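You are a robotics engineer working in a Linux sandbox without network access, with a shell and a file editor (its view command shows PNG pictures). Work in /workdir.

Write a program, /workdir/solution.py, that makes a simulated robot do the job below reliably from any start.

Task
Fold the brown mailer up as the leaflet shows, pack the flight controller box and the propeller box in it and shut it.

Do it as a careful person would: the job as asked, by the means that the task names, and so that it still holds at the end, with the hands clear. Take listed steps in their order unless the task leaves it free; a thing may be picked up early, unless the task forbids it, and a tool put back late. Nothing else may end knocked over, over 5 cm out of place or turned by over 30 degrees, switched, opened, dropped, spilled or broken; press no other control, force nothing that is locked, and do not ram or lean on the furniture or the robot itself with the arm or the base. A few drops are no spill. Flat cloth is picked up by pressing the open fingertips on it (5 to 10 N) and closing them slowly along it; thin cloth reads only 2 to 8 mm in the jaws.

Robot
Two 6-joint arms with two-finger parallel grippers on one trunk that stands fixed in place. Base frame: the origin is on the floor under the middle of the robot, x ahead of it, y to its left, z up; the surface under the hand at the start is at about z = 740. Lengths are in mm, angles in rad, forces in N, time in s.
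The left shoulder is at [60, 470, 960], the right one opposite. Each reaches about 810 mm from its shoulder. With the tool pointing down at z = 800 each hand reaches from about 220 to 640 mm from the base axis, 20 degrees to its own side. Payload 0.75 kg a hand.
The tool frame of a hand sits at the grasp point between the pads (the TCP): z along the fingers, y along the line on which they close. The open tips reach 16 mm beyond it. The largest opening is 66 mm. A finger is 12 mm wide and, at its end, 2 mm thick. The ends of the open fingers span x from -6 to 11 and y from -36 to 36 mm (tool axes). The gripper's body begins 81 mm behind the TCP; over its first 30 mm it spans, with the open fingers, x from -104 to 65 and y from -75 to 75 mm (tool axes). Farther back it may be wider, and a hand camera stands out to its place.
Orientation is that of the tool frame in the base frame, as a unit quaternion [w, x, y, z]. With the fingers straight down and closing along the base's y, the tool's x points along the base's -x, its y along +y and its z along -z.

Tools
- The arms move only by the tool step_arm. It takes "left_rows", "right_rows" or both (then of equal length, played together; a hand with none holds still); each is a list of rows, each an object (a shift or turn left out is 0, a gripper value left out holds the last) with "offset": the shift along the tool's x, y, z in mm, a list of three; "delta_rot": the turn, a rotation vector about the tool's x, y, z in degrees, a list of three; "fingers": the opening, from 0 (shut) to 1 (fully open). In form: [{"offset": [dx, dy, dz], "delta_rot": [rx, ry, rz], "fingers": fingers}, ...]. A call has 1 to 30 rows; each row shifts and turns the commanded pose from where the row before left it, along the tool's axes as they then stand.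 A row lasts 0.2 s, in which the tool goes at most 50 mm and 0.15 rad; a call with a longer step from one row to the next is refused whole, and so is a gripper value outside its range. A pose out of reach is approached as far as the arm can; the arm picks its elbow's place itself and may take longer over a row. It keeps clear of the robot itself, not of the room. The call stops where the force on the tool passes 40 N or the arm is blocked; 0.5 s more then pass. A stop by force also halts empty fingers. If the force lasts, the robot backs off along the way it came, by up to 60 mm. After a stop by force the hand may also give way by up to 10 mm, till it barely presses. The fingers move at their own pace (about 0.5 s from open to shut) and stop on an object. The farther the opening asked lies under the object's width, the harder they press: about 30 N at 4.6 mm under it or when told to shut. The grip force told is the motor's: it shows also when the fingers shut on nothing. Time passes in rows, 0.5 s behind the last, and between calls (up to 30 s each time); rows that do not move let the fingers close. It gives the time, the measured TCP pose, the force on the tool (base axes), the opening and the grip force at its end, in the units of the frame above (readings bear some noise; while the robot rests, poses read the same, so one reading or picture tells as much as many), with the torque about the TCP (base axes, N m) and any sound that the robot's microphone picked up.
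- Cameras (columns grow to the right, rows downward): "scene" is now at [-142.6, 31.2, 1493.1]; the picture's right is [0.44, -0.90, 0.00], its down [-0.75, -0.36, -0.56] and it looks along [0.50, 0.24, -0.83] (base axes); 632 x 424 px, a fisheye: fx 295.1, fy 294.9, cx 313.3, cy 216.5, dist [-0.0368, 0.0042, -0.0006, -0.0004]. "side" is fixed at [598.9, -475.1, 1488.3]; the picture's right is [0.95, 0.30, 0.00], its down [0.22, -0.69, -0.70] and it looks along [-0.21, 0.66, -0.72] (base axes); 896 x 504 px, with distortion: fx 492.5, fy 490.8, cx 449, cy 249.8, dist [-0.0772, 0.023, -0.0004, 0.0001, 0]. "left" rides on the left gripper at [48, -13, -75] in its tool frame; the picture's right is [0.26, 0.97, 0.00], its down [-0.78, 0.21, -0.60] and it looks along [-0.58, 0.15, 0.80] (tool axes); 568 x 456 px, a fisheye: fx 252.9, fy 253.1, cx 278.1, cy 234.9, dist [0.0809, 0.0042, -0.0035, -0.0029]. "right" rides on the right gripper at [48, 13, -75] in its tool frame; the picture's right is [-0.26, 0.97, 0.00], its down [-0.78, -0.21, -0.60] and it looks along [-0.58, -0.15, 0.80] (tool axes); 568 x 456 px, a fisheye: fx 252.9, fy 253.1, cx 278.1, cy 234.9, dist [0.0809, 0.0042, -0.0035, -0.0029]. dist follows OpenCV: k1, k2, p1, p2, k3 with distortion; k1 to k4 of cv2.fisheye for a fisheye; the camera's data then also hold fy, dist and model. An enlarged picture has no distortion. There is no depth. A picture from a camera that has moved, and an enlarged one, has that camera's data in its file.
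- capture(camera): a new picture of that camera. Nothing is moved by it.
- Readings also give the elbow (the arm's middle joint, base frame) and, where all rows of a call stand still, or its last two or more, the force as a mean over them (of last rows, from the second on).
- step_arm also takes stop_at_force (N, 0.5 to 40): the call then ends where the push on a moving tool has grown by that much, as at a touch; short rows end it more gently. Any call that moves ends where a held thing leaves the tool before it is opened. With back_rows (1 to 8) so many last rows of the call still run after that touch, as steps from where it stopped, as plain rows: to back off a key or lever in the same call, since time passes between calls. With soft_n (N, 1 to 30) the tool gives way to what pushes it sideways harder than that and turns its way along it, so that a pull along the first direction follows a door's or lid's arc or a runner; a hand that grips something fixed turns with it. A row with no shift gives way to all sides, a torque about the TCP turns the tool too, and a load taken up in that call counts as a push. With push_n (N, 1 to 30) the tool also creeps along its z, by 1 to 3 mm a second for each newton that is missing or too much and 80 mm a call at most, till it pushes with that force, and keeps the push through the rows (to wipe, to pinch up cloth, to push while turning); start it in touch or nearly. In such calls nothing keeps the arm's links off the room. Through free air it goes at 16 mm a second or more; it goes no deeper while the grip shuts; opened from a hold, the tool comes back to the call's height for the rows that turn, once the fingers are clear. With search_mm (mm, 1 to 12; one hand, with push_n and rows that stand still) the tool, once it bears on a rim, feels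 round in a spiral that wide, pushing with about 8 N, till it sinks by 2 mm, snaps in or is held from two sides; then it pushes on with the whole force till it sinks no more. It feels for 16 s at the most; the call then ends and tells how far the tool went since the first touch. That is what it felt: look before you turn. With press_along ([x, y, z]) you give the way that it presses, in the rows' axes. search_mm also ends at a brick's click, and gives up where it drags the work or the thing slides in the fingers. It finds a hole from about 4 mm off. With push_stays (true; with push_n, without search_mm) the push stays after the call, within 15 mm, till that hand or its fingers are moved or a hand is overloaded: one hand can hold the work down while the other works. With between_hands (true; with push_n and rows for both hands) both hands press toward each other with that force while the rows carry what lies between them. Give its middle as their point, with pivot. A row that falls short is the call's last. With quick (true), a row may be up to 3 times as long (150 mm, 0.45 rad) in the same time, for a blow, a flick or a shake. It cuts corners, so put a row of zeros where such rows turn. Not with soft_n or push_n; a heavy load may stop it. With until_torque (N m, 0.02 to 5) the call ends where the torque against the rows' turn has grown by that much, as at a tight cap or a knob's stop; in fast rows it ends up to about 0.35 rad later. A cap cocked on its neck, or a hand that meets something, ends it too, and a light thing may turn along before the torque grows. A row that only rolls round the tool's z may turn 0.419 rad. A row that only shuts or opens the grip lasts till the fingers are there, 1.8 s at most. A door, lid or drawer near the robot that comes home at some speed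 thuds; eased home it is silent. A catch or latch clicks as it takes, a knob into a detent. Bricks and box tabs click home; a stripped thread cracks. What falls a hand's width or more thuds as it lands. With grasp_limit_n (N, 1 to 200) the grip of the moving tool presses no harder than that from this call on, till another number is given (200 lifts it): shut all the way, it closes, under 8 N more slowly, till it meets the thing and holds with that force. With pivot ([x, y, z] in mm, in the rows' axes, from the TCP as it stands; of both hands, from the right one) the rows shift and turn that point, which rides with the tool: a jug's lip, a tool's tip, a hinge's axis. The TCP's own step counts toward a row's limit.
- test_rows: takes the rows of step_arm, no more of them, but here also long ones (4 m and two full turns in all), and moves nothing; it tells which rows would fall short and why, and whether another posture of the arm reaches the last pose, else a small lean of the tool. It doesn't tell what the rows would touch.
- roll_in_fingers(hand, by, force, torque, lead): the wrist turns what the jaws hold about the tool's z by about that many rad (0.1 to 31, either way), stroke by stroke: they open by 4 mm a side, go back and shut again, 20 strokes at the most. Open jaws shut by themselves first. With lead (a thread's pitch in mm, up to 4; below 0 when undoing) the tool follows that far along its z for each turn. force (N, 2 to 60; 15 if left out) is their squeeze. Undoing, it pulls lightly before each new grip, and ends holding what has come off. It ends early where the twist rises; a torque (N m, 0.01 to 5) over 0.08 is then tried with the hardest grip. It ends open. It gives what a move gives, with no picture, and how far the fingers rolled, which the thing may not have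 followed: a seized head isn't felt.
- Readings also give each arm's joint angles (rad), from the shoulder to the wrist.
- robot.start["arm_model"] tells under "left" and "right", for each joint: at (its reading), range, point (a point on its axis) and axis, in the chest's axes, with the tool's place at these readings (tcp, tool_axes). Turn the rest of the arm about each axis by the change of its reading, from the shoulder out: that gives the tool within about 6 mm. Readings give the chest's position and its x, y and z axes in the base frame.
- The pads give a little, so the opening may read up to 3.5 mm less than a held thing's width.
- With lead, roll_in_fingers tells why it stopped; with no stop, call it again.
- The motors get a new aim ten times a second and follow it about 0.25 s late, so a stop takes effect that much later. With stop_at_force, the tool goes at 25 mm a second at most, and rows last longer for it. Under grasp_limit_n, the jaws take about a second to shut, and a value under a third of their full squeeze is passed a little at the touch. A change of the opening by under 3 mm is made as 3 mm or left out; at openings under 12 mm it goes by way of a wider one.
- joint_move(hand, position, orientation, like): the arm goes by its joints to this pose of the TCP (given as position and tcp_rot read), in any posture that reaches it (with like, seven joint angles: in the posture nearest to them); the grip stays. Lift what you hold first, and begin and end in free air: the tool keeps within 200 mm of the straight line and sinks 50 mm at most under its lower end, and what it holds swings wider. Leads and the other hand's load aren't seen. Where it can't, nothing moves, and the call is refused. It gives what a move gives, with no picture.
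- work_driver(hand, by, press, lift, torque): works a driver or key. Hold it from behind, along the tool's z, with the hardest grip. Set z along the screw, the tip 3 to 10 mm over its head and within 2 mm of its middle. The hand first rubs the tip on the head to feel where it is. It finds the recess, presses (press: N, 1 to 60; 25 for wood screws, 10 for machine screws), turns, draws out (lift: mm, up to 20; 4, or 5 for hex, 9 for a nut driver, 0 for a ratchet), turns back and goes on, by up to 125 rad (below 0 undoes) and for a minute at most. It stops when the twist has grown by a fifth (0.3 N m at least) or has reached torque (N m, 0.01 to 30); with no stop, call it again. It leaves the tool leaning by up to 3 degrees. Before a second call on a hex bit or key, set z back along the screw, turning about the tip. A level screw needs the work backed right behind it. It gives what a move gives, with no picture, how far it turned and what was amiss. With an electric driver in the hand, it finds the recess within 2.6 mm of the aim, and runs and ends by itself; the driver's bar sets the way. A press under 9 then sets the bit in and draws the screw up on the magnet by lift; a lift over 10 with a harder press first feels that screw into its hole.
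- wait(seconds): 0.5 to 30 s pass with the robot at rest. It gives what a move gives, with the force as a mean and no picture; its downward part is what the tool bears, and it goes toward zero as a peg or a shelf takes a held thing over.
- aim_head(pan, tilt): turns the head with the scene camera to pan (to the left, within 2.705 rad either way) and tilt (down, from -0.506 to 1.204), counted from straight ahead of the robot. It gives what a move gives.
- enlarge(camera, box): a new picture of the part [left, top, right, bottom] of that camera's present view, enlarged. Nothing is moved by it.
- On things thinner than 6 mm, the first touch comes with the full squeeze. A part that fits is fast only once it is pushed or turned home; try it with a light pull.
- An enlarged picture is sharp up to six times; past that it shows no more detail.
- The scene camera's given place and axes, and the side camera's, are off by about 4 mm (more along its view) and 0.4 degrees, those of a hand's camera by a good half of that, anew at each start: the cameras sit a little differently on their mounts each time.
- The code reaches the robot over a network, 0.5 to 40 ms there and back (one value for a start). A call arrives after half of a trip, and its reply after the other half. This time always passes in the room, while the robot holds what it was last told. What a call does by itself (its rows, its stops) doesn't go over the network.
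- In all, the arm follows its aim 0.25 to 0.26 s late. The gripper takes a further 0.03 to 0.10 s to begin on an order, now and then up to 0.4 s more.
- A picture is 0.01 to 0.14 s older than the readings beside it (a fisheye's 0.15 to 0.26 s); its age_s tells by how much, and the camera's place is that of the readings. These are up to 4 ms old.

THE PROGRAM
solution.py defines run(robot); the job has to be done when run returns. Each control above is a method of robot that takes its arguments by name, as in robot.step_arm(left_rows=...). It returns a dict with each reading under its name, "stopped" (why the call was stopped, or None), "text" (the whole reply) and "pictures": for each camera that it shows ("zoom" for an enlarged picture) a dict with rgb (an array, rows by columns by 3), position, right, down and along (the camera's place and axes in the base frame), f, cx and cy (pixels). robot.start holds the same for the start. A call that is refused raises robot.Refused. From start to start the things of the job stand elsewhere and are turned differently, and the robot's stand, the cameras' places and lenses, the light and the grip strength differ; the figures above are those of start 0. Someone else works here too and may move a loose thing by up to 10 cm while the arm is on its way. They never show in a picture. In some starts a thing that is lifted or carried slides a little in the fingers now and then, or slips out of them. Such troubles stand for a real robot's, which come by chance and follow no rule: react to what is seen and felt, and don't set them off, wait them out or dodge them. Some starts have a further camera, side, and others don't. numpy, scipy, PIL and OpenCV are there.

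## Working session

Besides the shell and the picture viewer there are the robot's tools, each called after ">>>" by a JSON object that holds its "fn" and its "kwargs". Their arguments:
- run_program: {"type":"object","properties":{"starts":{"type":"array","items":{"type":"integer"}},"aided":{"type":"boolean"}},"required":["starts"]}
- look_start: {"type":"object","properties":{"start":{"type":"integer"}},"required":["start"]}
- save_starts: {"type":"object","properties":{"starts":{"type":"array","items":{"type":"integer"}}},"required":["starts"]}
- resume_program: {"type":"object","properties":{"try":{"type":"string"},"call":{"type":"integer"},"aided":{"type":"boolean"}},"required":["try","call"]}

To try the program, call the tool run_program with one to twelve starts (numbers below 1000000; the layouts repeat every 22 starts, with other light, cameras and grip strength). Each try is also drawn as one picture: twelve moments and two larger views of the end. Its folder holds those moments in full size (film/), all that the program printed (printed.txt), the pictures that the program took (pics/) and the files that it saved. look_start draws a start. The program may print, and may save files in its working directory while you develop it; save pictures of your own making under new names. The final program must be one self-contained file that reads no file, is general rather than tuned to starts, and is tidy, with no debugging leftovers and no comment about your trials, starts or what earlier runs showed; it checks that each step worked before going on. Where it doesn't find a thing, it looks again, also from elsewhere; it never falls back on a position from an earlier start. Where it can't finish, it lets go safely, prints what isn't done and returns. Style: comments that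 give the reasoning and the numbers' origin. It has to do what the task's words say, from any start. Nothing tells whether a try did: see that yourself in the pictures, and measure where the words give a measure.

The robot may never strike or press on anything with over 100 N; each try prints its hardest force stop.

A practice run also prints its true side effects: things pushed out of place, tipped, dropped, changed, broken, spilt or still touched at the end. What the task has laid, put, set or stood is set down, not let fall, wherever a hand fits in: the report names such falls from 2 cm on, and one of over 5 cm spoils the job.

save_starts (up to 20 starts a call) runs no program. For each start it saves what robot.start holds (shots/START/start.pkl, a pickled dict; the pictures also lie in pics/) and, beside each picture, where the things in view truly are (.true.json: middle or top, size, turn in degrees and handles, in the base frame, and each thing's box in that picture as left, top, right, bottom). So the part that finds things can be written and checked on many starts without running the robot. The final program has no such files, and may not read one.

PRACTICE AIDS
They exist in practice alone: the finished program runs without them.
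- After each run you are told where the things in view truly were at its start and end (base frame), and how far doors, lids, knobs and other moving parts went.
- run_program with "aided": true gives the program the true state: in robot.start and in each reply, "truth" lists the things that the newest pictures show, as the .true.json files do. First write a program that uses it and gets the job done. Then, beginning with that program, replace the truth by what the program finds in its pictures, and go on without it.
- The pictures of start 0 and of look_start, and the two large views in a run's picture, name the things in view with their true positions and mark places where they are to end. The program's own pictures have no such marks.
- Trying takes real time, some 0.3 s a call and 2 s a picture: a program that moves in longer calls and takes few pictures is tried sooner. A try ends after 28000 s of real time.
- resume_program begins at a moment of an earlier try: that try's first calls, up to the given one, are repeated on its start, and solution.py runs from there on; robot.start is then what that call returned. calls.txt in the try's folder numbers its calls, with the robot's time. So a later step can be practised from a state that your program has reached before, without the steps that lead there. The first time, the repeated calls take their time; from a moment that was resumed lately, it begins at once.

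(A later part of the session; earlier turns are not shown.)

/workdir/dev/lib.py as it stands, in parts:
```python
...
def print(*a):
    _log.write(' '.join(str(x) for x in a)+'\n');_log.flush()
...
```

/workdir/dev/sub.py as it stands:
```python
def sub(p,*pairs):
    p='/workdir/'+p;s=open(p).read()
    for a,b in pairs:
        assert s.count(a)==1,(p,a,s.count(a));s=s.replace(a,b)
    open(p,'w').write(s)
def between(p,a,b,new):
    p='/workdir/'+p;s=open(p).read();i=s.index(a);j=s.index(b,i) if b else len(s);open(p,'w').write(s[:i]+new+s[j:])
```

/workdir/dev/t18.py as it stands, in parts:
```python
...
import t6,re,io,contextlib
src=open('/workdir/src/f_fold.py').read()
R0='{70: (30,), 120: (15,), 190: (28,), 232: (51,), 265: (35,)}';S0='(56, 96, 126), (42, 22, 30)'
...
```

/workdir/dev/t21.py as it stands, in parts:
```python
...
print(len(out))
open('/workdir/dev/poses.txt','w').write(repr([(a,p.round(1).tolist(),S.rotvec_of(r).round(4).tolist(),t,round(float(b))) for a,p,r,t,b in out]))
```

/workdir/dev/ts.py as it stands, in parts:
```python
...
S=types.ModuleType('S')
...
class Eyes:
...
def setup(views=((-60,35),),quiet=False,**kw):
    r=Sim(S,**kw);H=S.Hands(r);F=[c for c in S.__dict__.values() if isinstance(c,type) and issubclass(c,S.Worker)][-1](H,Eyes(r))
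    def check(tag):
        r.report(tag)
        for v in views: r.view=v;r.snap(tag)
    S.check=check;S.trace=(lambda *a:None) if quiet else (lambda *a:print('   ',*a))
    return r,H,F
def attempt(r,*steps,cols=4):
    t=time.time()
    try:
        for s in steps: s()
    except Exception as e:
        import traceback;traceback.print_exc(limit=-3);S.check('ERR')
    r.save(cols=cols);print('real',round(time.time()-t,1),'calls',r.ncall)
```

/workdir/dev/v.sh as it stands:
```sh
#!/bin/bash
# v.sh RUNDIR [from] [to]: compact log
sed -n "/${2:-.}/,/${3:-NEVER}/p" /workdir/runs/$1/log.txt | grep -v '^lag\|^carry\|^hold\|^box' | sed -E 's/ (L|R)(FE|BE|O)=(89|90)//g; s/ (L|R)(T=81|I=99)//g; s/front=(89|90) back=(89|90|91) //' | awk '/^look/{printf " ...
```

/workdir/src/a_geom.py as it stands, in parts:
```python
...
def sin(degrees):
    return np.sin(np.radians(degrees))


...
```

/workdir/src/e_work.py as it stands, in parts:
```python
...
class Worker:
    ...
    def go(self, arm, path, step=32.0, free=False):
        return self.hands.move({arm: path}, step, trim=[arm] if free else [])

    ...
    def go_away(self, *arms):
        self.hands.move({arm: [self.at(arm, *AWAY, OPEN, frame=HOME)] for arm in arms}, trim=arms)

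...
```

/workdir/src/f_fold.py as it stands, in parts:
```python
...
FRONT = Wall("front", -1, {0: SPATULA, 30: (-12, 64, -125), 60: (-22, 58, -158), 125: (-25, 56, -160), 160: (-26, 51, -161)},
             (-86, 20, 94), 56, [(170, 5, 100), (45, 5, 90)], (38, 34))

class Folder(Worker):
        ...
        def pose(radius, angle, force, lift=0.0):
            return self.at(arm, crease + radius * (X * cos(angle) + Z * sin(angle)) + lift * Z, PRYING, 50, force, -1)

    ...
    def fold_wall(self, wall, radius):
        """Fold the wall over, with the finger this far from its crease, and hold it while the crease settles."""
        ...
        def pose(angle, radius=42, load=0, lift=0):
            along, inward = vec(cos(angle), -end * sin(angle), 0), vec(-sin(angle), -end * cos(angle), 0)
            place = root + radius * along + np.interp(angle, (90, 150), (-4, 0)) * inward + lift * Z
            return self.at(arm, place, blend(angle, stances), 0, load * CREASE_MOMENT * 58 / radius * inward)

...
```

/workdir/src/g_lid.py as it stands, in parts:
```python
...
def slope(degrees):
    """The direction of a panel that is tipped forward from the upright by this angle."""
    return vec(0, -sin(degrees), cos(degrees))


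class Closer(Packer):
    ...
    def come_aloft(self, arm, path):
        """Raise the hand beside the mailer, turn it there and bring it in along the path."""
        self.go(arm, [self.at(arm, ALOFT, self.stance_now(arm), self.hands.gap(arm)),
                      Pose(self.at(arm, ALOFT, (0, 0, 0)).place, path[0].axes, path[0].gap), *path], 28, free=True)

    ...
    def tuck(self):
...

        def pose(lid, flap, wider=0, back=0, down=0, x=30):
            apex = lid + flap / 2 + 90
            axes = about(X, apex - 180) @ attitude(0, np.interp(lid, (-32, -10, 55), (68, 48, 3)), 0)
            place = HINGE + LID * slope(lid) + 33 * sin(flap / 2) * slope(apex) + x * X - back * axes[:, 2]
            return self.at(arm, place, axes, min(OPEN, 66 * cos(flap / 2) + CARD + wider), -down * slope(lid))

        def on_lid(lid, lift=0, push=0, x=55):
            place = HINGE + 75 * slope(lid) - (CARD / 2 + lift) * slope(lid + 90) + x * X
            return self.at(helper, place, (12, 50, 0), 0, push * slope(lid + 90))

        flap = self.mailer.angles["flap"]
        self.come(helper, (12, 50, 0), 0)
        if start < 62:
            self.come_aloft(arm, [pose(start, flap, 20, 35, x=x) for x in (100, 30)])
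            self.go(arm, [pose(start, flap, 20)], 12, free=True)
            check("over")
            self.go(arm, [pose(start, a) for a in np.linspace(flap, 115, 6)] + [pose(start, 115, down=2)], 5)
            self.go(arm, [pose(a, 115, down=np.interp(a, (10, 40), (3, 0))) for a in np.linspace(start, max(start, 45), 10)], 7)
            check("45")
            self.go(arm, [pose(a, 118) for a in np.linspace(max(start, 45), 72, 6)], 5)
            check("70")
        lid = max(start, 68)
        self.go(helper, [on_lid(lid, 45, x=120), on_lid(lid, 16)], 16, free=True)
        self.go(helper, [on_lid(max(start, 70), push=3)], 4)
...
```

```bash
cd /workdir; cat dev/ov.py | head -40; grep -c . runs/054_start10/calls.txt; sed -n '178,183p' runs/054_start10/calls.txt | cut -c1-300; sed -n 1,140p dev/sim.py | cut -c1-220
```

```text
"""overlay of the reckoned fingertips and the true mailer on a check picture: ov.py tag start..."""
from ts import S,np
import sys,pickle,glob,cv2
tag=sys.argv[2];out=[]
for k in sys.argv[3:]:
    for f in sorted(glob.glob(f'/workdir/runs/{sys.argv[1]}_start{k}/obs*.pkl')):
        o=pickle.load(open(f,'rb'))
        if o['tag']!=tag: continue
        v=S.View(o['pic']);v.locate(o['setup']);im=np.ascontiguousarray(o['pic']['rgb'][...,::-1]);im=cv2.convertScaleAbs(im,alpha=1.7);pts=[]
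        for n,z in(('left',o['setup'][:6]),('right',o['setup'][12:18])):
            a=S.Arm(n,o['reading']);a.zero=z;p,R=a.true_pose(a.q);g=o['reading'][n+'_finger_gap']
            for s in(-1,1):
                c=v.project(p+s*g/2*R[:,1]);c2=v.project(p+s*g/2*R[:,1]-40*R[:,2]);cv2.circle(im,tuple(c.round().astype(int)),2,(0,255,0),-1);cv2.line(im,tuple(c.round().astype(int)),tuple(c2.round().astype(int)),(0,255,0),1)
                if n=='left': pts.append(c)
        c=np.mean(pts,0).astype(int);h=130;im=cv2.copyMakeBorder(im,h,h,h,h,0)
        out.append(cv2.resize(im[c[1]:c[1]+2*h,c[0]:c[0]+2*h],(480,480)));break
cv2.imwrite('/workdir/view/a.png',np.hstack(out))
519
178 360.1 s step_arm
179 360.1 s enlarge
180 362.0 s step_arm
181 362.0 s enlarge
182 365.4 s step_arm
183 366.2 s step_arm
"""Local MuJoCo stand-in for the robot and the blank, to plan motions and clearances."""
import sys,numpy as np,mujoco,cv2
from scipy.spatial.transform import Rotation as Rot
from scipy.spatial import ConvexHull
def f(v,k=1e-3): return ' '.join('%.6g'%(x*k) for x in np.ravel(v))
class Sim:
    class Refused(Exception): pass
    def __init__(s,S,pose=(375,90,-90),angles=None,rest=None,kc=1.0,mu=1.0,mut=.45,seed=0,zero_err=0,neg=-90,boxes=None,hands=None,fixed=True):
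        s.S=S;s.rng=np.random.default_rng(seed);A=np.array;assets=[];s.neg=neg
        def hull(name,pts,cls,extra=''):
            assets.append(f'<mesh name="{name}" vertex="{f(pts)}"/>');return f'<geom name="{name}" type="mesh" mesh="{name}" class="{cls}" {extra}/>'
        def box(name,lo,hi,cls):
            lo,hi=A(lo,float),A(hi,float);return f'<geom name="{name}" type="box" pos="{f((lo+hi)/2)}" size="{f(abs(hi-lo)/2)}" class="{cls}"/>'
        s.len={}
        def panel(n):
            p=S.PANELS[n];o=p.outline.copy()
            if n.endswith('inner'): o[:,0]=np.clip(o[:,0],-224,224)
            if n=='base': j='' if fixed else '<freejoint name="free"/>'
            else:
                out=np.cross(S.Z,p.axis)[:2];d=(o-p.pivot[:2])@out;L=np.ptp(o[abs(d)<.1]@p.axis[:2]);s.len[n]=L
                k=kc*1.5e-3*57.3*L/180
                j=f'<joint name="{n}" pos="{f(p.pivot)}" axis="{f(p.axis,1)}" stiffness="{k}" damping="{k*.03}" armature="2e-6" range="{neg} {172 if n[-3:]!="top" else 120}" solreflimit="0.004 1" solimplimit=".99 .999 .0
            lo,hi=o.min(0),o.max(0)
            if n in('base','front','back','lid') or n.endswith(('outer','top')): g=box('c '+n,[*lo,0],[*hi,2.8],'card')
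            else: g=hull('c '+n,[(x,y,z) for x,y in o for z in(0,2.8)],'card')
            return j+g+''.join(f'<body name="{c}">{panel(c)}</body>' for c in S.PANELS if S.PANELS[c].parent==n)
        arms='';act=''
        for h,sg in(('left',-1),('right',1)):
            fing=''
            for k,t in enumerate((-1,1)):
                pts=[(x,t*y,z) for z,xs,ys in((0,(-6,5),(0,2)),(-4,(-6.5,5.5),(0,2.6)),(-58,(-28,21),(6,27)),(-69,(-32,24),(7.5,28)),(-92,(-24,14),(7.5,28))) for x in xs for y in ys]
                fing+=f'<body gravcomp="1"><joint name="{h}f{k}" type="slide" axis="0 {t} 0" range="-.002 .033" armature=".3" damping="60"/>{hull(f"{h} finger{k}",pts,"finger")}</body>'
                act+=f'<position name="{h}f{k}" joint="{h}f{k}" kp="13000" forcerange="-30 30"/>'
            K=S.STIFFNESS;fr=K*A([4.5,12,8,2,1.7,3.8])/1000;arm=[.1,.3,.15,.03,.03,.005];dm=[9,35,16,3,6,.6]
            J=lambda i,ax:f'<joint name="{h}{i}" axis="{ax}" armature="{arm[i]}" damping="{dm[i]}" frictionloss="{fr[i]}" solreffriction="0.004 1" solimpfriction=".999 .9999 .001"/>'
            for i in range(6): act+=f'<position name="{h}{i}" joint="{h}{i}" kp="{K[i]}"/>'
            arms+=f'''<body gravcomp="1" pos="{f([60,-470*sg,960])}">{J(0,f"0 0 {sg}")}{J(1,"0 1 0")}<geom name="{h} upper" type="capsule" fromto="0 0 0 0 0 .3" size=".028" class="arm"/>
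<body gravcomp="1" pos=".06 0 .3">{J(2,"0 1 0")}{J(3,f"0 0 {sg}")}<geom name="{h} forearm" type="capsule" fromto="0 0 0 0 0 .3" size=".03" class="arm"/>
<body gravcomp="1" pos="0 0 .3">{J(4,"0 1 0")}{J(5,f"0 0 {sg}")}<geom name="{h} wrist" type="capsule" fromto="0 0 0 0 0 .05" size=".03" class="arm"/>
<body name="{h}" gravcomp="1" pos="0 0 .216">{box(h+" rail",[-24,-76,-115],[14,76,-90],"arm")}{box(h+" motor",[-42,-30,-150],[20,30,-115],"arm")}{box(h+" d405",[-118,-21,-156],[-63,21,-112],"arm")}{box(h+" mount",[-70,-1
{box(h+" fisheye",[36,13*sg-14,-112],[65,13*sg+14,-85],"arm")}{fing}</body></body></body></body>'''
        bx=''
        for i,(size,(x,y,a)) in enumerate(zip(((68,52,18),(92,40,18)),boxes or((520,-150,0),(450,480,0)))):
            bx+=f'<body name="box{i}" pos="{f([x,y,749.05])}" euler="0 0 {a}"><freejoint/><geom name="c box{i}" type="box" size="{f(A(size)/2)}" class="card" rgba=".2 {.4+.4*i} {.9-.6*i} 1" density="600"/></body>'
        xml=f'''<mujoco><option timestep="0.002" cone="elliptic" impratio="10" integrator="implicitfast" tolerance="1e-7" iterations="40"><flag multiccd="enable"/></option>
<default><geom solref="0.004 1" solimp=".99 .999 .0005" friction="{mut}"/><default class="card"><geom density="160" rgba=".8 .62 .38 1"/></default>
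<default class="arm"><geom density="500" rgba=".35 .35 .4 1"/></default><default class="finger"><geom density="500" friction="{mu}" rgba=".2 .3 .6 1"/></default><default class="room"><geom rgba=".6 .6 .6 1"/></default></
<worldbody>{box("table",[228-60*0,-900,700],[900,700,740],"room")}{box("plate",[-200,-420,780],[170,420,833],"room")}{box("packs",[236,-360,740],[392,-215,758],"room")}
<body name="base" pos="{f([pose[0],pose[1],740.02])}" euler="0 0 {pose[2]}">{panel("base")}</body>{arms}{bx}</worldbody><asset>{"".join(assets)}</asset><actuator>{act}</actuator>
<equality>{"".join(f'<joint joint1="{h}f0" joint2="{h}f1" solref="0.004 1" solimp=".99 .999 .001"/>' for h in("left","right"))}</equality>
<contact>{"".join(f'<exclude body1="base" body2="{h}"/>' for h in("front","back","left outer","right outer"))}{"".join(f'<exclude body1="{h} outer" body2="{h} inner"/>' for h in("left","right"))}</contact></mujoco>'''
        s.m=m=mujoco.MjModel.from_xml_string(xml);s.d=d=mujoco.MjData(m)
        s.gn=[m.geom(i).name for i in range(m.ngeom)]
        for i,n in enumerate(s.gn):
            if n.startswith('left '): m.geom_contype[i]=2;m.geom_conaffinity[i]=1|4
            elif n.startswith('right '): m.geom_contype[i]=4;m.geom_conaffinity[i]=1|2
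            g=m.geom_bodyid==b;m.body_contype[b]=np.bitwise_or.reduce(m.geom_contype[g]);m.body_conaffinity[b]=np.bitwise_or.reduce(m.geom_conaffinity[g])
        s.ci=A([m.joint(n).qposadr[0] for n in S.CREASES]);s.rest=A([(rest or angles or {}).get(n,0.) for n in S.CREASES],float)
        d.qpos[s.ci]=np.radians([(angles or {}).get(n,0) for n in S.CREASES])
        s.top=np.where(s.rest>1,np.maximum(s.rest/.58,s.rest/.62+16),0);s.cj=A([m.joint(n).id for n in S.CREASES]);s.cd=m.jnt_dofadr[s.cj];s.My=A([s.len[n] for n in S.CREASES])*.95e-3*kc
        s.arm={};s.cmd={};s.qi={};s.ai={};s.zero={};s.fing={};s.aim={}
        for h,p in(('left',(380,350,1000)),('right',(300,-60,980))):
            a=S.Arm.__new__(S.Arm);a.name=h;a.side=1 if h=='right' else -1;a.shoulder=A([60,-470*a.side,960.]);s.arm[h]=a
            s.cmd[h]=(A(p,float),np.diag([-1.,1,-1]));q=a.solve(*s.cmd[h]);s.qi[h]=[m.joint(f'{h}{i}').qposadr[0] for i in range(6)];s.ai[h]=[m.actuator(f'{h}{i}').id for i in range(6)]
            s.zero[h]=s.rng.normal(size=6)*A([1.5,1.5,2,4,4,6])/1000*zero_err;d.qpos[s.qi[h]]=q;s.aim[h]=q;s.setq(h,q);s.fing[h]=33.
            for k in(0,1): d.joint(f'{h}f{k}').qpos=.033;d.actuator(f'{h}f{k}').ctrl=.033
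        s.fgoal=dict(s.fing);s.hits={};s.near={};s.frames=[];s.film=0;s.view=(-60,35);s.latched=set();s.ncall=0;s.peak=0
        s.body=[i for i,n in enumerate(s.gn) if n.startswith(('left ','right ')) and 'finger' not in n and 'upper' not in n]
        s.run(.6);s.start=s.read()
    def setq(s,h,q): s.d.ctrl[s.ai[h]]=q+s.zero[h]+s.S.SAG*s.arm[h].chain(q)[3]/1000
    def ang(s): return dict(zip(s.S.CREASES,np.degrees(s.d.qpos[s.ci])))
    def mailer(s):
        b=s.d.body('base');R=b.xmat.reshape(3,3);M=s.S.Mailer(b.xpos[0]*1e3,b.xpos[1]*1e3,np.degrees(np.arctan2(R[1,0],R[0,0])),s.ang());M.tilt=np.degrees(np.arccos(min(1,R[2,2])));return M
    def tick(s):
        m,d=s.m,s.d;a=np.degrees(d.qpos[s.ci])
        s.rest=np.maximum(s.rest,np.minimum(.52*a,.62*(a-16)));s.rest+=np.maximum(0,np.minimum(.61*a,.7*(a-16))-s.rest)*.02/5
        s.top=np.maximum(s.top,abs(a));back=np.maximum(8,s.top-np.maximum(0,np.minimum(.52*s.top,.62*(s.top-16))))
        s.rest=np.minimum(s.rest,a+back);m.qpos_spring[s.ci]=np.radians(s.rest);k=s.My/np.radians(back);m.jnt_stiffness[s.cj]=k;m.dof_damping[s.cd]=k*.03
        A=s.ang()
        for h in s.fing:
            s.fing[h]+=np.clip(s.fgoal[h]-s.fing[h],-1.3,1.3)
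            for k in(0,1): d.actuator(f'{h}f{k}').ctrl=s.fing[h]/1000
            if h not in s.latched and A[h+' top']+A[h+' inner']>174 and abs(A[h+' outer']-90)<6:
                s.latched.add(h);s.heard='heard: click, click';print('   [click',h,']')
                for n in('outer','top','inner'): m.jnt_range[m.joint(f'{h} {n}').id]=np.radians([89.5,90.5])
        mujoco.mj_step(m,d,10)
        for i in range(d.ncon):
            c=d.contact[i];n1,n2=s.gn[c.geom1],s.gn[c.geom2]
            for x,y in((n1,n2),(n2,n1)):
                if x.startswith(('left ','right ')):
                    F=np.zeros(6);mujoco.mj_contactForce(m,d,i,F);k=(x.replace('finger0','f').replace('finger1','f'),y);s.hits[k]=max(s.hits.get(k,0),F[0]);break
        s.n=getattr(s,'n',0)+1
        if s.n%15==0:
            for i in s.body:
                for j in np.nonzero(np.linalg.norm(d.geom_xpos-d.geom_xpos[i],axis=1)-m.geom_rbound-m.geom_rbound[i]<.012)[0]:
                    if s.gn[j][:5]!=s.gn[i][:5]:
                        e=mujoco.mj_geomDistance(m,d,i,j,.012,None)*1e3
                        if e<11.9: k=(s.gn[i],s.gn[j]);s.near[k]=min(s.near.get(k,99),e)
        if s.film and s.n%int(s.film*50)==0: s.snap()
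    def run(s,T):
        for _ in range(int(round(T/.02))): s.tick()
    def force(s,h):
        q=s.d.qpos[s.qi[h]];J=s.arm[h].chain(q)[2].copy();J[:3]/=1000;tau=s.d.actuator_force[s.ai[h]]
        return -np.linalg.solve(J@J.T+1e-5*np.eye(6),J@tau)[:3]
    def read(s,stopped=None):
        r={'stopped':stopped,'text':s.__dict__.pop('heard',''),'time_s':s.d.time,'pictures':{}}
        for h,a in s.arm.items():
            q=s.d.qpos[s.qi[h]]-s.zero[h];P,R=a.chain(q)[:2];x=Rot.from_matrix(R).as_quat()
            r.update({h+'_position':(P-16*R[:,2]).round(1).tolist(),h+'_tcp_rot':x[[3,0,1,2]].round(3).tolist(),h+'_joint angles':np.insert(q,2,0).round(3).tolist(),h+'_contact_force':s.force(h).round(1).tolist(),
              h+'_finger_gap':round(2e3*s.d.joint(h+'f0').qpos[0],1),h+'_finger_force':0})
        return r
    def step_arm(s,left_rows=None,right_rows=None,**kw):
        s.push=kw.get("push_n")
        s.ncall+=1;rows={h:r for h,r in(('left',left_rows),('right',right_rows)) if r};n=len(next(iter(rows.values())));assert n<=30
        for k in range(n):
            q0=dict(s.aim)
            for h,rr in rows.items():
                r=rr[k];o=np.array(r.get('offset',[0,0,0]));w=np.radians(r.get('delta_rot',[0,0,0]))
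                if np.linalg.norm(o)>50 or np.linalg.norm(w)>.15: raise s.Refused(f'{h} row {k} {r}')
                P,R=s.cmd[h];R1=R@Rot.from_rotvec(w).as_matrix();s.cmd[h]=(P-16*R[:,2]+R@o+16*R1[:,2],R1);q=s.arm[h].solve(s.cmd[h][0]-[0,0,15 if s.push else 0],R1)
                if q is None or q[1]>1.2217 or abs(q[5])>3.054 or q[4]>2.199: print('   [out of reach]',h,q);q=s.aim[h] if q is None else q
                if np.abs(q-s.aim[h]).max()>.5: print('   [joint jump]',h,q-s.aim[h])
                s.aim[h]=q
                if 'fingers' in r: s.fgoal[h]=33*r['fingers'] if r['fingers']>0 else -1.
            for i in range(1,11):
                for h in rows: s.setq(h,q0[h]+(s.aim[h]-q0[h])*i/10)
                s.tick()
            for h in rows:
                F=np.linalg.norm(s.force(h));
                if max([v for k_,v in s.hits.items() if k_[0].startswith(h)]+[0])>25: s.peak=max(s.peak,F)
        s.run(.5);return s.read()
    def wait(s,seconds): s.ncall+=1;s.run(seconds);return s.read()
    def aim_head(s,**k): s.ncall+=1;return s.read()
    def report(s,tag=''):
        M=s.mailer();ab=lambda n:''.join(w[0] for w in n.split()).upper() if ' ' in n else n
        print(f'[{tag}] t{s.d.time:.0f} M({M.origin[0]:.0f},{M.origin[1]:.0f},{M.heading:.0f}) tilt{M.tilt:.0f}',' '.join(f'{ab(n)}={a:.0f}/{r:.0f}' for (n,a),r in zip(M.angles.items(),s.rest) if abs(a)>2 or r>2))
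        if s.hits: print('      hits',', '.join(f'{a}~{b.replace("c ","")} {v:.1f}' for (a,b),v in s.hits.items() if v>.02))
        if s.near: print('      NEAR',', '.join(f'{a}~{b.replace("c ","")} {v:.0f}' for (a,b),v in s.near.items()))
        s.hits={};s.near={}
```

```bash
cd /workdir; cat > dev/t28.py <<'EOF'
from ts import *
import sys
for hold,span,spot in eval(sys.argv[1]):
    S.FRONT=S.FRONT._replace(holding=hold,span=span,spot=spot);print('==',hold,span,spot)
    r,H,F=setup(pose=(374,84,-90),quiet=True,angles={'back':84,'lid':-27,'front':68,'left back ear':-26,'right back ear':-34},views=((-90,25),(180,20)));S.D=types.SimpleNamespace(stage=lambda n:0)
    for n in('lid','flap'): r.m.dof_armature[r.m.joint(n).dofadr[0]]=5e-5
    F.go_away(*F.arms)
    attempt(r,lambda:F.fold_wall(S.FRONT,53),lambda:S.check('done'),cols=4)
EOF
cd dev; timeout 300 python3 t28.py "[((-86,20,94),56,(38,34))]"; cd ..; python3 dev/ov.py 054 snag 10 42 2>&1 | tail -1; ls view
```

```text
== (-86, 20, 94) 56 (38, 34)
[behind] t21 M(374,84,-90) tilt0 front=68/68 back=80/84 lid=-28/-27 LBE=-26/-26 RBE=-26/-26
      hits right f~base 52.6
[110] t23 M(374,84,-90) tilt0 front=116/68 back=80/84 lid=-28/-27 LBE=-26/-26 RBE=-26/-26
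      hits right f~base 10.0, left f~front 2.7
[158] t34 M(374,84,-90) tilt0 front=151/91 back=80/84 lid=-28/-27 LFE=-32/-12 LBE=-26/-26 RFE=-67/-33 RBE=-26/-26
      hits right f~base 32.0, left f~front 74.8, right f~front 13.7, left f~left front ear 16.5
[done] t44 M(374,84,-90) tilt0 front=91/91 back=80/84 lid=-28/-27 LFE=-12/-12 LBE=-26/-26 RFE=-26/-26 RBE=-26/-26
      hits right f~base 46.0, left f~front 64.0, left f~left front ear 12.5, right f~front 44.9
real 4.5 calls 14
a.png
b.png
s.png
```

View /workdir/view/s.png

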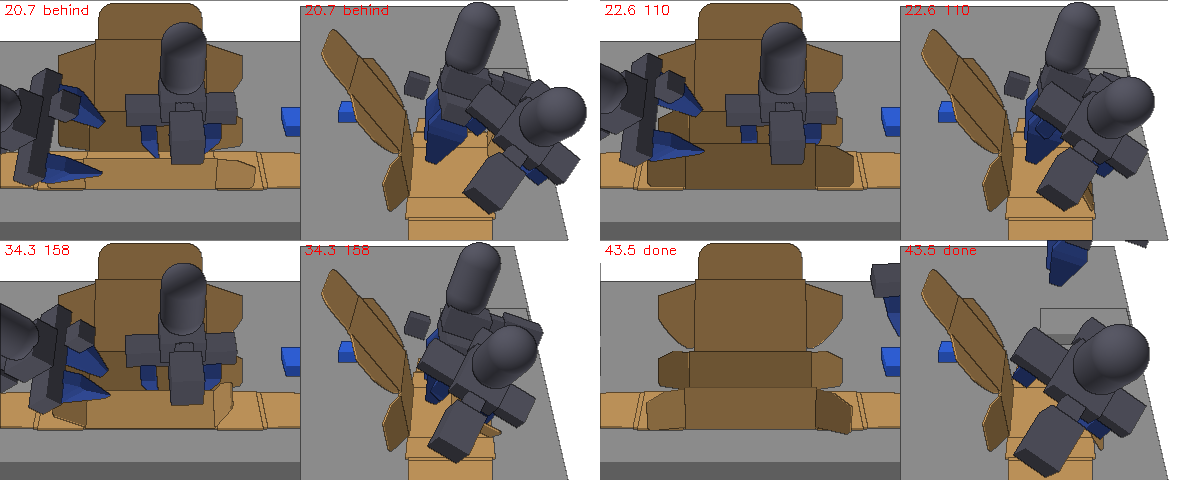

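View /workdir/view/a.png

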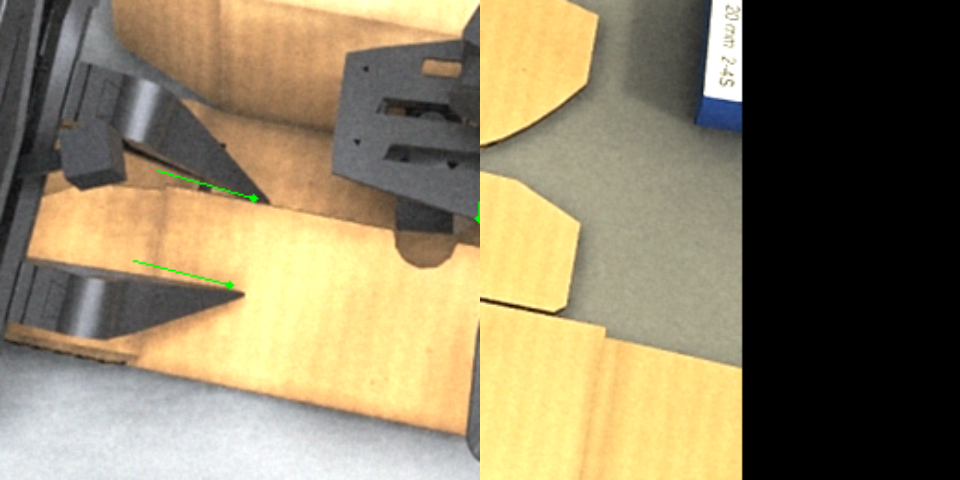

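```bash
cd /workdir; for s in 38 47 6 33; do dev/v.sh 054_start$s 'stage fold_lid_parts' '\[45\]' 240; done; cat dev/t20.py; python3 dev/ov.py 054 over 38 47 6 33
```

```text
== stage fold_lid_parts call 469 t981 real 1512
align [-1.2  2.8  0. ] -0.13
side view 0.61 -25.99 70.8 head -26.22 60.49
[before] M[376.0, 66.0, 741.0] y-90.0 t0 LW=98  | l [232  5 120] e[-1 1 2] F[-1 0 -3] g0 | r [236  1 103] e[-0 0 -0] F[ 0 -1 2] g66
-- shutting the lid
align [-1.2  2.8  0. ] -0.13
[over] M[371.0, 44.0, 741.0] y-96.0 t0 back=90 lid=-20 flap=79 LW=98 RW=98  | l [ 29 84 157] e[0 0 0] F[-2 6 -3] g65 | r [235  1 119] e[-1 1 2] F[ 0 1 -2] g0
[45] M[374.0, 41.0, 741.0] y-96.0 t0 lid=42 flap=110 LW=97 RW=97  | l [ 28 -11 120] e[-2 4 6] F[-2 2 1] g39 | r [234  1 120] e[-1 2 3] F[-1 1 -2] g0
== stage fold_lid_parts call 458 t952 real 1416
align [0.9 0.4 0. ] 0.5
side view 0.61 -27.71 66.72 head -27.68 42.69
[before] M[371.0, 70.0, 741.0] y-90.0 t0 LT=78 LI=101 LW=96  | l [232  5 124] e[-1 1 2] F[-1 0 -2] g1 | r [236  4 101] e[-0 0 -0] F[ 2 -2 3] g66
-- shutting the lid
align [0.9 0.4 0. ] 0.5
[over] M[362.0, 47.0, 741.0] y-97.0 t0 back=91 lid=-26 flap=73 LT=78 LI=101 LW=96 RW=96  | l [ 29 91 158] e[0 0 0] F[-0 1 -2] g66 | r [234  1 123] e[-1 2 3] F[ 0 1 -2] g0
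[45] M[356.0, 43.0, 741.0] y-95.0 t0 lid=32 flap=128 LT=78 LI=101 LW=96 RW=96  | l [ 26 -10 122] e[-4 5 8] F[-3 2 2] g38 | r [233  1 124] e[-2 2 4] F[ 0 0 -1] g0
== stage fold_lid_parts call 439 t929 real 1416
align [ 0.1 -2.2  0. ] 0.28
side view 0.45 -27.55 67.57 head -27.65 42.45
[before] M[371.0, 66.0, 741.0] y-90.0 t0 LW=97  | l [231  6 123] e[-1 1 2] F[-0 1 -2] g0 | r [235  1 99] e[-0 -0 -0] F[ 1 -2 3] g66
-- shutting the lid
align [ 0.1 -2.2  0. ] 0.28
[over] M[365.0, 60.0, 741.0] y-92.0 t0 back=90 lid=-25 flap=72 LW=97 RW=97  | l [ 34 91 158] e[0 0 0] F[-2 7 -4] g66 | r [234  3 121] e[-1 2 3] F[-0 1 -1] g0
[45] M[363.0, 59.0, 741.0] y-91.0 t0 lid=38 flap=121 LW=96 RW=95  | l [ 27 -12 120] e[-3 3 5] F[-3 3 1] g38 | r [234  3 122] e[-1 2 3] F[-1 1 -1] g0
== stage fold_lid_parts call 438 t934 real 1390
align [ 0.4 -0.3  0. ] 0.62
side view 0.62 -28.26 67.1 head -25.81 39.49
[before] M[380.0, 66.0, 741.0] y-90.0 t0 LW=96  | l [233  5 122] e[-0 2 2] F[-1 2 -2] g0 | r [234  1 102] e[-0 1 -1] F[ 1 -3 2] g66
-- shutting the lid
align [ 0.4 -0.3  0. ] 0.62
[over] M[378.0, 64.0, 741.0] y-91.0 t0 back=90 lid=-24 flap=70 LW=96 RW=96  | l [ 32 94 158] e[0 0 0] F[-2 8 -3] g66 | r [234  2 120] e[-1 1 2] F[-0 1 -2] g0
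[45] M[371.0, 65.0, 741.0] y-89.0 t0 lid=36 flap=124 LW=96 RW=96  | l [ 27 -12 120] e[-3 3 5] F[-3 2 2] g38 | r [234  2 120] e[-1 1 3] F[ 1 1 -2] g0
# clearance of the left hand as it comes over the lid: estimate (lid, flap) against the true ones
from t8 import *
import sys,t6
for lid,flap,el,ef in ((-26,69,-25,62),(-17,70,-20,66),(-32,69,-30,62),(-3,70,0,66)):
    r,H,F=tray(pose=(373,68,-90),a=t6.a|{'lid':lid,'flap':flap,'left wing':98,'right wing':98},quiet=True,boxes=((372,38,0),(372,99,0)));fake(r,F)
    for i in(0,1): r.d.qpos[r.m.jnt_qposadr[r.m.body(f'box{i}').jntadr[0]]+2]+=.003
    F.come(F.left,S.IN_TRAY,0);F.eyes.look();print('true',{k:round(F.mailer.angles[k]) for k in('lid','flap')});F.mailer.angles|={'lid':el,'flap':ef}
    go=F.go
    def g(arm,path,*a,**k):
        for p in path:
            pass
        go(arm,path,*a,**k);r.report(arm.name+str(F.tip(arm).round()))
    F.go=g
    class Stop(Exception):pass
    def ck(tag):
        if tag=='over': raise Stop
    S.check=ck
    try: F.tuck()
    except Stop: pass
```

View /workdir/view/a.png

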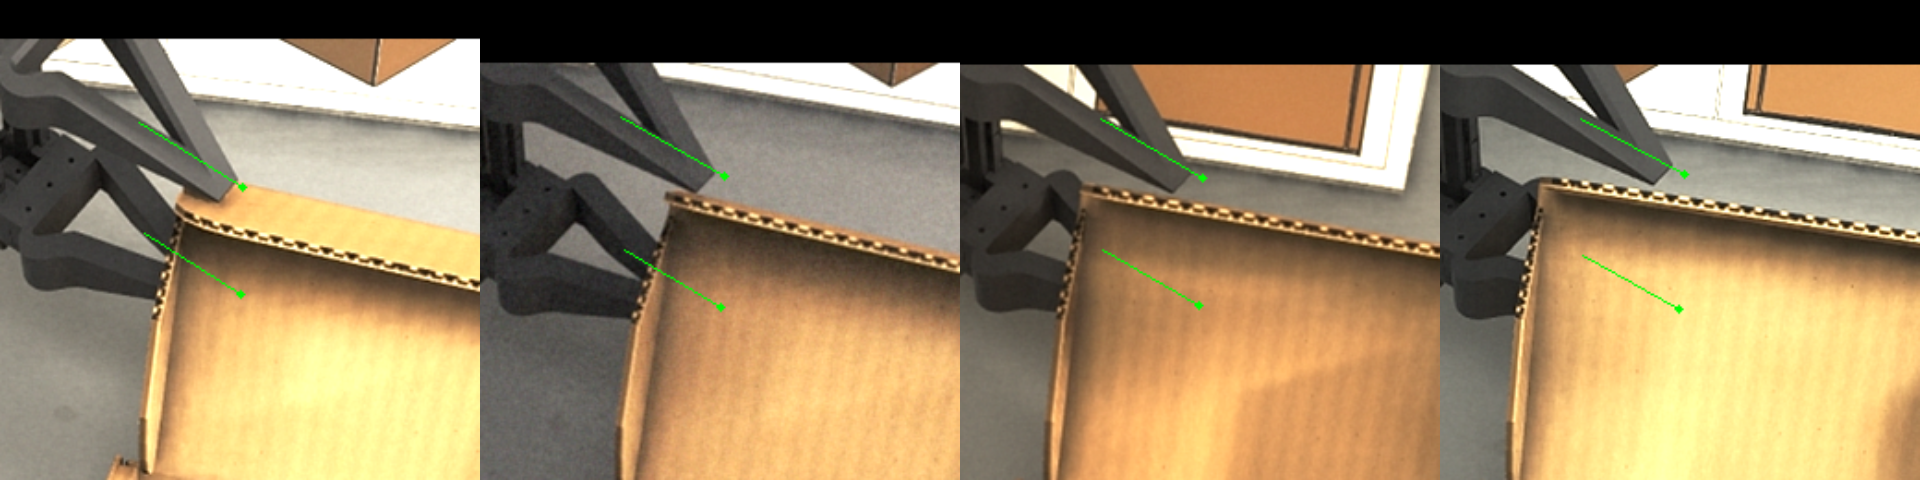

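```bash
cd /workdir; cat dev/feas.py | cut -c1-250
```

```text
"""reach margins of every step as the mailer's pose varies"""
from ts import S,np,types
import sys,pickle,traceback
S.trace=S.check=S.keep=lambda *a,**k:None;S.D=types.SimpleNamespace(stage=lambda n:0)
st=pickle.load(open('/workdir/shots/0/start.pkl','rb'))
class H(S.Hands):
    def __init__(s):
        s.reading=st;s.clicks=0;s.left,s.right=S.Arm('left',st),S.Arm('right',st);s.rec=[];s.now={};s.g={}
    def where(s,a): return s.now[a]
    def gap(s,a): return s.g.get(a,66)
    def grip(s,a): return 10
    def wait(s,t): pass
    def move(s,paths,*a,**k):
        fr=[f for f in traceback.extract_stack()[:-1] if '/src/' in f.filename]
        tag=' '.join(f'{f.name}:{f.lineno}' for f in fr if f.name not in('go','<lambda>','persist'))
        for arm,path in paths.items():
            for i,p in enumerate(path):
                if 'go_away' not in tag: s.rec.append((arm,p.place,p.axes,tag+f'#{i}'))
                s.now[arm]=(p.place,p.axes);q=arm.solve(p.place,p.axes);arm.force=p.force
                if q is not None: arm.q=q
                if p.gap is not None: s.g[arm]=p.gap
        s.clicks+=2
def record(step,ang,pose=(372,84,-90)):
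    h=H();E=types.SimpleNamespace(mailer=S.Mailer(*pose,ang),hand_view=lambda a:None,fix=lambda a:0,see=lambda *a:0)
    def look(ex=None,view=None,within=180): E.mailer.angles|={k:v for k,v in (ex or {}).items() if k!='lid' or within<100}
    E.look=look;F=[c for c in S.__dict__.values() if isinstance(c,type) and issubclass(c,S.Worker)][-1](h,E);F.go_away(*F.arms)
    step(F);m=S.Mailer(*pose)
    return [(a,m.local(p),m.axes.T@r,t) for a,p,r,t in h.rec]
def margins(rec,pose):
    m=S.Mailer(*pose);best={'joint':(9,''),'body':(999,''),'reach':(999,'')}
    for a,p,r,t in rec:
        p,r=m.origin+m.axes@p,m.axes@r;w=p-S.HAND*r[:,2];q=a.solve(p,r)
        if q is None: j=(-1,a.name[0]+' far')
        else:
            d=np.minimum(q-S.JOINT_RANGE[:,0],S.JOINT_RANGE[:,1]-q);j=(d.min(),f'{a.name[0]}{d.argmin()}')
        low=p[0]+np.minimum(S.BULK[:,0]*r[0],S.BULK[:,1]*r[0]).sum(axis=1).min()
        b=min(w[0]-212+max(0,w[2]-950),low-190+max(0,p[2]-800))
        for k,v in(('joint',(j[0],j[1]+' '+t)),('body',(b,a.name[0]+' '+t))):
            if v[0]<best[k][0]: best[k]=v
    return best
walls={'back':85,'front':88,'lid':-25,'left wing':18}
ears=walls|{f'{s} {e} ear':92 for s in('left','right') for e in('front','back')}
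def tray(lid,**k): return ears|{f'{s} {p}':a for s in('left','right') for p,a in(('outer',90),('top',80),('inner',100))}|{'back':90,'lid':lid}|k
STEPS={'lift':(lambda F:F.lift_back_wall(),{}),'back':(lambda F:F.fold_wall(S.BACK,57),{'back':42}),'back2':(lambda F:F.fold_wall(S.BACK,61),{'back':82}),'front':(lambda F:F.fold_wall(S.FRONT,53),{'back':85,'lid':-25}),
 'earsL':(lambda F:F.fold_ears_on(F.left),walls),'earsR':(lambda F:F.fold_ears_on(F.right),walls|{'front':74,'back':70}),
 'rollL':(lambda F:F.roll_side(F.left),ears),'rollR':(lambda F:F.roll_side(F.right),ears)}
for lid in(-36,-17,5):
    STEPS[f'lidL{lid}']=(lambda F:F.fold_lid_parts_on(F.left),tray(lid))
    STEPS[f'lidR{lid}']=(lambda F:F.fold_lid_parts_on(F.right),tray(lid,flap=70))
    STEPS[f'tuck{lid}']=(lambda F:F.tuck(),tray(lid,flap=70))
def pack(F,arm):
    b=F.boxes[arm];b.place=S.vec(*b.parking[:2],740);b.match=lambda v,m,*a:(0,m,0);F.holds=lambda a:True;F.glance=lambda *a:False
    F.go(arm,[F.at(arm,(240,100,S.LOW),(-90,14,90))]);F.hands.rec.clear();F.take_to_tray(arm)
STEPS['packR']=(lambda F:pack(F,F.right),tray(-25));STEPS['packL']=(lambda F:pack(F,F.left),tray(-25))
STEPS['reR']=(lambda F:F.roll_side(F.right),ears|{'right outer':52,'right top':34,'right inner':70});STEPS['reL']=(lambda F:F.roll_side(F.left),ears|{'left outer':52,'left top':34,'left inner':70})
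STEPS['drag']=(lambda F:F.drag(F.left,S.vec(0,0,0),0),tray(-25))
import os
YS=eval(os.environ.get('YS','72,84,96'))
if __name__=='__main__':
  for name in [n for n in STEPS if not sys.argv[1:] or any(n.startswith(a) for a in sys.argv[1:])]:
    rec=record(*STEPS[name]);rec=[r for i,r in enumerate(rec) if i==0 or np.abs(r[1]-rec[i-1][1]).max()+100*np.abs(r[2]-rec[i-1][2]).max()>.5]
    print('==',name,len(rec));seen={}
    for x in eval(os.environ.get("XS","358,372,385")):
        print(f'x{x}',end=' ')
        for y in YS:
            for h in(-96,-90,-84):
                b=margins(rec,(x,y,h));print(f'{b["joint"][0]*100:3.0f}/{b["body"][0]:3.0f}',end=' ')
                if b['joint'][0]<.04: seen[b['joint'][1]]=seen.get(b['joint'][1],0)+1
                if b['body'][0]<-15: seen['B'+b['body'][1]]=seen.get('B'+b['body'][1],0)+1
            print('|',end='')
        print()
    for k,v in seen.items(): print('    ',v,k)
```

```bash
cd /workdir; (cd dev; XS=360,373,386 YS=56,68,80 python3 feas.py tuck front); python3 - <<'EOF'
import sys;sys.path.insert(0,'/workdir/dev')
from sub import sub
sub('src/g_lid.py',
("""        def pose(lid, flap, wider=0, back=0, down=0, x=30):""","""        def pose(lid, flap, wider=0, back=0, down=0, x=30, off=0):"""),
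("""33 * sin(flap / 2) * slope(apex) + x * X""","""(33 * sin(flap / 2) - off) * slope(apex) + x * X"""),
("""            self.come_aloft(arm, [pose(start, flap, 20, 35, x=x) for x in (100, 30)])
            self.go(arm, [pose(start, flap, 20)], 12, free=True)
""","""            # The fingers close in square to the crease. Along it, their rubber would drag the tray with it.
            self.come_aloft(arm, [pose(start, flap, 20, x=x, off=18) for x in (132, 30)])
            self.go(arm, [pose(start, flap, 20, off=4)], 8, free=True)
"""))
sub('src/f_fold.py',("""(45, 5, 90)], (38, 34))""","""(45, 5, 90)], (38, 40))"""))
EOF
(cd dev; XS=360,373,386 YS=56,68,80 python3 feas.py tuck;  XS=360,372,384 YS=74,84,94 python3 feas.py front; timeout 300 python3 t28.py "[((-86,20,94),56,(38,40)),((-86,17,94),56,(38,38))]"; python3 t20.py)
```

```text
== front 93
x360  23/  3  24/ -9   6/-35 | 19/  3  20/ -9   9/-35 | 14/  3  15/ -9  13/-35 |
x373  21/ 16  22/  4  11/-22 | 16/ 16  17/  4  15/-22 | 11/ 16  12/  4  13/-22 |
x386  18/ 29  19/ 17  17/ -9 | 13/ 29  14/ 17  15/ -9 |  8/ 29   9/ 17   9/ -9 |
     6 Bl fold_wall:122 lift_front_wall:111#0
== tuck-36 39
x360  12/-16  22/-17  31/-21 | 13/-16  23/-17  32/-21 | 14/-16  24/-17  33/-21 |
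x373   7/ -3  19/ -4  28/ -8 |  8/ -3  20/ -4  29/ -8 | 10/ -3  21/ -4  30/ -8 |
x386   1/ 10  14/  9  25/  5 |  3/ 10  15/  9  25/  5 |  4/ 10  17/  9  26/  5 |
     9 Bl tuck:136#5
     2 l1 tuck:130 come_aloft:18#3
== tuck-17 39
x360  15/-16  27/-17  37/-21 | 16/-16  26/-17  36/-21 | 14/-16  24/-17  34/-21 |
x373   9/ -3  23/ -4  34/ -8 | 11/ -3  24/ -4  34/ -8 | 12/ -3  23/ -4  33/ -8 |
x386   0/ 10  18/  9  30/  5 |  3/ 10  19/  9  31/  5 |  6/ 10  21/  9  31/  5 |
     9 Bl tuck:136#5
     2 l1 tuck:130 come_aloft:18#3
== tuck5 39
x360  21/-16  34/-17  45/-21 | 18/-16  32/-17  44/-21 | 16/-16  29/-17  42/-21 |
x373  19/ -3  32/ -4  43/ -8 | 16/ -3  30/ -4  42/ -8 | 14/ -3  27/ -4  40/ -8 |
x386  16/ 10  29/  9  41/  5 | 14/ 10  27/  9  40/  5 | 12/ 10  25/  9  38/  5 |
     9 Bl tuck:136#5
== tuck-36 40
x360   7/-16  18/-17  27/-21 |  9/-16  19/-17  28/-21 | 10/-16  20/-17  29/-21 |
x373   1/ -3  14/ -4  23/ -8 |  3/ -3  15/ -4  24/ -8 |  5/ -3  16/ -4  25/ -8 |
x386  -7/ 10   9/  9  20/  5 | -4/ 10  10/  9  21/  5 | -1/ 10  12/  9  22/  5 |
     9 Bl tuck:137#5
     5 l1 tuck:131 come_aloft:18#3
== tuck-17 40
x360  12/-16  24/-17  34/-21 | 15/-16  26/-17  35/-21 | 14/-16  24/-17  34/-21 |
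x373   5/ -3  19/ -4  30/ -8 |  8/ -3  21/ -4  32/ -8 | 11/ -3  23/ -4  33/ -8 |
x386  -5/ 10  14/  9  26/  5 | -1/ 10  16/  9  27/  5 |  3/ 10  18/  9  29/  5 |
     9 Bl tuck:137#5
     3 l1 tuck:131 come_aloft:18#3
== tuck5 40
x360  21/-16  34/-17  45/-21 | 18/-16  32/-17  44/-21 | 16/-16  29/-17  42/-21 |
x373  19/ -3  32/ -4  43/ -8 | 16/ -3  30/ -4  42/ -8 | 14/ -3  27/ -4  40/ -8 |
x386  16/ 10  29/  9  40/  5 | 14/ 10  27/  9  40/  5 | 12/ 10  25/  9  38/  5 |
     9 Bl tuck:137#5
== front 93
x360  16/  3  16/ -9  11/-35 | 11/  3  12/ -9  12/-35 |  6/  3   7/ -9   7/-35 |
x372  13/ 15  14/  3  14/-23 |  8/ 15   9/  3   9/-23 |  2/ 15   3/  3   4/-23 |
x384  10/ 27  10/ 15  11/-11 |  4/ 27   5/ 15   6/-11 | -3/ 27  -1/ 15  -1/-11 |
     6 Bl fold_wall:122 lift_front_wall:111#0
     6 r1 fold_wall:122 lift_front_wall:115 hold_blank:67 hold:233#0
== (-86, 20, 94) 56 (38, 40)
[behind] t21 M(374,84,-90) tilt0 front=68/68 back=80/84 lid=-28/-27 LBE=-26/-26 RBE=-26/-26
      hits right f~base 54.3
[110] t23 M(374,84,-90) tilt0 front=116/68 back=80/84 lid=-28/-27 LBE=-26/-26 RBE=-26/-26
      hits right f~base 8.5, left f~front 2.7
[158] t34 M(374,84,-90) tilt0 front=151/91 back=80/84 lid=-28/-27 LFE=-36/-12 LBE=-26/-26 RFE=-67/-33 RBE=-26/-26
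      hits right f~base 8.4, left f~front 70.7, left f~left front ear 16.6
[done] t44 M(374,84,-90) tilt0 front=91/91 back=80/84 lid=-28/-27 LFE=-12/-12 LBE=-26/-26 RFE=-26/-26 RBE=-26/-26
      hits right f~base 8.6, left f~front 53.0, left f~left front ear 12.5
real 3.9 calls 14
== (-86, 17, 94) 56 (38, 38)
[behind] t21 M(374,84,-90) tilt0 front=68/68 back=80/84 lid=-28/-27 LBE=-26/-26 RBE=-26/-26
      hits right f~base 30.7
[110] t23 M(374,84,-90) tilt0 front=116/68 back=80/84 lid=-28/-27 LBE=-26/-26 RBE=-26/-26
      hits right f~base 9.8, left f~front 2.7
[158] t34 M(374,84,-90) tilt0 front=151/91 back=80/84 lid=-28/-27 LFE=-36/-12 LBE=-26/-26 RFE=-67/-33 RBE=-26/-26
      hits right f~base 9.6, left f~front 70.7, left f~left front ear 16.6
[done] t44 M(374,84,-90) tilt0 front=91/91 back=80/84 lid=-28/-27 LFE=-12/-12 LBE=-26/-26 RFE=-26/-26 RBE=-26/-26
      hits right f~base 8.5, left f~front 53.0, left f~left front ear 12.5
real 4.0 calls 14
   [click left ]
   [click right ]
true {'lid': -26, 'flap': 69}
[right[235.   2. 123.]] t14 M(373,68,-90) tilt0 lid=-26 flap=69 LW=98 RW=98 | hits  | NEAR 
[left[ 30. 108. 159.]] t24 M(373,68,-90) tilt0 lid=-26 flap=69 LW=98 RW=98 | hits  | NEAR 
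[left[ 30.  94. 164.]] t25 M(373,68,-90) tilt0 lid=-24 flap=69 LW=98 RW=98 | hits left f~lid 0.2 | NEAR 
   [click left ]
   [click right ]
true {'lid': -17, 'flap': 70}
[right[235.   2. 123.]] t14 M(373,68,-90) tilt0 lid=-17 flap=70 LW=98 RW=98 | hits  | NEAR 
[left[ 30.  98. 163.]] t24 M(373,68,-90) tilt0 lid=-17 flap=70 LW=98 RW=98 | hits  | NEAR 
[left[ 30.  85. 166.]] t25 M(373,68,-90) tilt0 lid=-17 flap=70 LW=98 RW=98 | hits  | NEAR 
   [click left ]
   [click right ]
true {'lid': -28, 'flap': 69}
[right[235.   2. 123.]] t14 M(373,68,-90) tilt0 lid=-28 flap=69 LW=98 RW=98 | hits  | NEAR 
[left[ 30. 116. 154.]] t24 M(373,68,-90) tilt0 lid=-28 flap=69 LW=98 RW=98 | hits  | NEAR 
[left[ 30. 102. 160.]] t25 M(373,68,-90) tilt0 lid=-28 flap=69 LW=98 RW=98 | hits  | NEAR 
   [click left ]
   [click right ]
true {'lid': -3, 'flap': 70}
[right[235.   2. 123.]] t14 M(373,68,-90) tilt0 lid=-3 flap=70 LW=98 RW=98 | hits  | NEAR 
[left[ 30.  60. 171.]] t23 M(373,68,-90) tilt0 lid=-3 flap=70 LW=98 RW=98 | hits  | NEAR 
[left[ 30.  49. 169.]] t24 M(373,68,-90) tilt0 lid=-1 flap=70 LW=98 RW=98 | hits left f~lid 0.5 | NEAR 
```

```bash
cd /workdir; python3 - <<'EOF'
import sys;sys.path.insert(0,'/workdir/dev')
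from sub import sub
sub('src/g_lid.py',("for x in (132, 30)])","for x in (132, 39)])"))
sub('src/f_fold.py',("""(45, 5, 90)], (38, 40))""","""(45, 5, 90)], (44, 40))"""))
EOF
(cd dev; XS=360,373,386 YS=56,68,80 python3 feas.py tuck-36 tuck-17;  XS=360,372,384 YS=74,84,94 python3 feas.py front; timeout 300 python3 t28.py "[((-86,20,94),56,(44,40))]")
```

```text
== tuck-36 40
x360   8/-16  19/-17  28/-21 |  9/-16  20/-17  29/-21 | 11/-16  21/-17  30/-21 |
x373   2/ -3  15/ -4  24/ -8 |  4/ -3  16/ -4  25/ -8 |  6/ -3  17/ -4  26/ -8 |
x386  -5/ 10  10/  9  21/  5 | -3/ 10  11/  9  22/  5 | -0/ 10  13/  9  23/  5 |
     9 Bl tuck:137#5
     4 l1 tuck:131 come_aloft:18#3
== tuck-17 40
x360  13/-16  26/-17  35/-21 | 16/-16  26/-17  36/-21 | 14/-16  24/-17  34/-21 |
x373   7/ -3  21/ -4  32/ -8 |  9/ -3  23/ -4  33/ -8 | 12/ -3  23/ -4  33/ -8 |
x386  -3/ 10  15/  9  27/  5 |  1/ 10  17/  9  29/  5 |  4/ 10  19/  9  30/  5 |
     9 Bl tuck:137#5
     2 l1 tuck:131 come_aloft:18#3
== front 93
x360  18/  3  19/ -9  11/-35 | 14/  3  15/ -9  14/-35 |  9/  3  10/ -9  10/-35 |
x372  16/ 15  16/  3  16/-23 | 11/ 15  12/  3  12/-23 |  6/ 15   7/  3   7/-23 |
x384  13/ 27  13/ 15  13/-11 |  8/ 27   9/ 15   9/-11 |  2/ 27   3/ 15   3/-11 |
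     6 Bl fold_wall:122 lift_front_wall:111#0
     3 r1 fold_wall:122 lift_front_wall:115 hold_blank:67 hold:233#0
== (-86, 20, 94) 56 (44, 40)
[behind] t21 M(374,84,-90) tilt0 front=68/68 back=80/84 lid=-28/-27 LBE=-26/-26 RBE=-26/-26
      hits right f~base 36.0
[110] t23 M(374,84,-90) tilt0 front=116/68 back=80/84 lid=-28/-27 LBE=-26/-26 RBE=-26/-26
      hits right f~base 9.6, left f~front 2.7
[158] t34 M(374,84,-90) tilt0 front=151/91 back=80/84 lid=-28/-27 LFE=-36/-12 LBE=-26/-26 RFE=-67/-33 RBE=-26/-26
      hits right f~base 9.3, left f~front 70.7, left f~left front ear 16.6
[done] t44 M(374,84,-90) tilt0 front=91/91 back=80/84 lid=-28/-27 LFE=-12/-12 LBE=-26/-26 RFE=-26/-26 RBE=-26/-26
      hits right f~base 8.3, left f~front 53.0, left f~left front ear 12.5
real 4.1 calls 14
```

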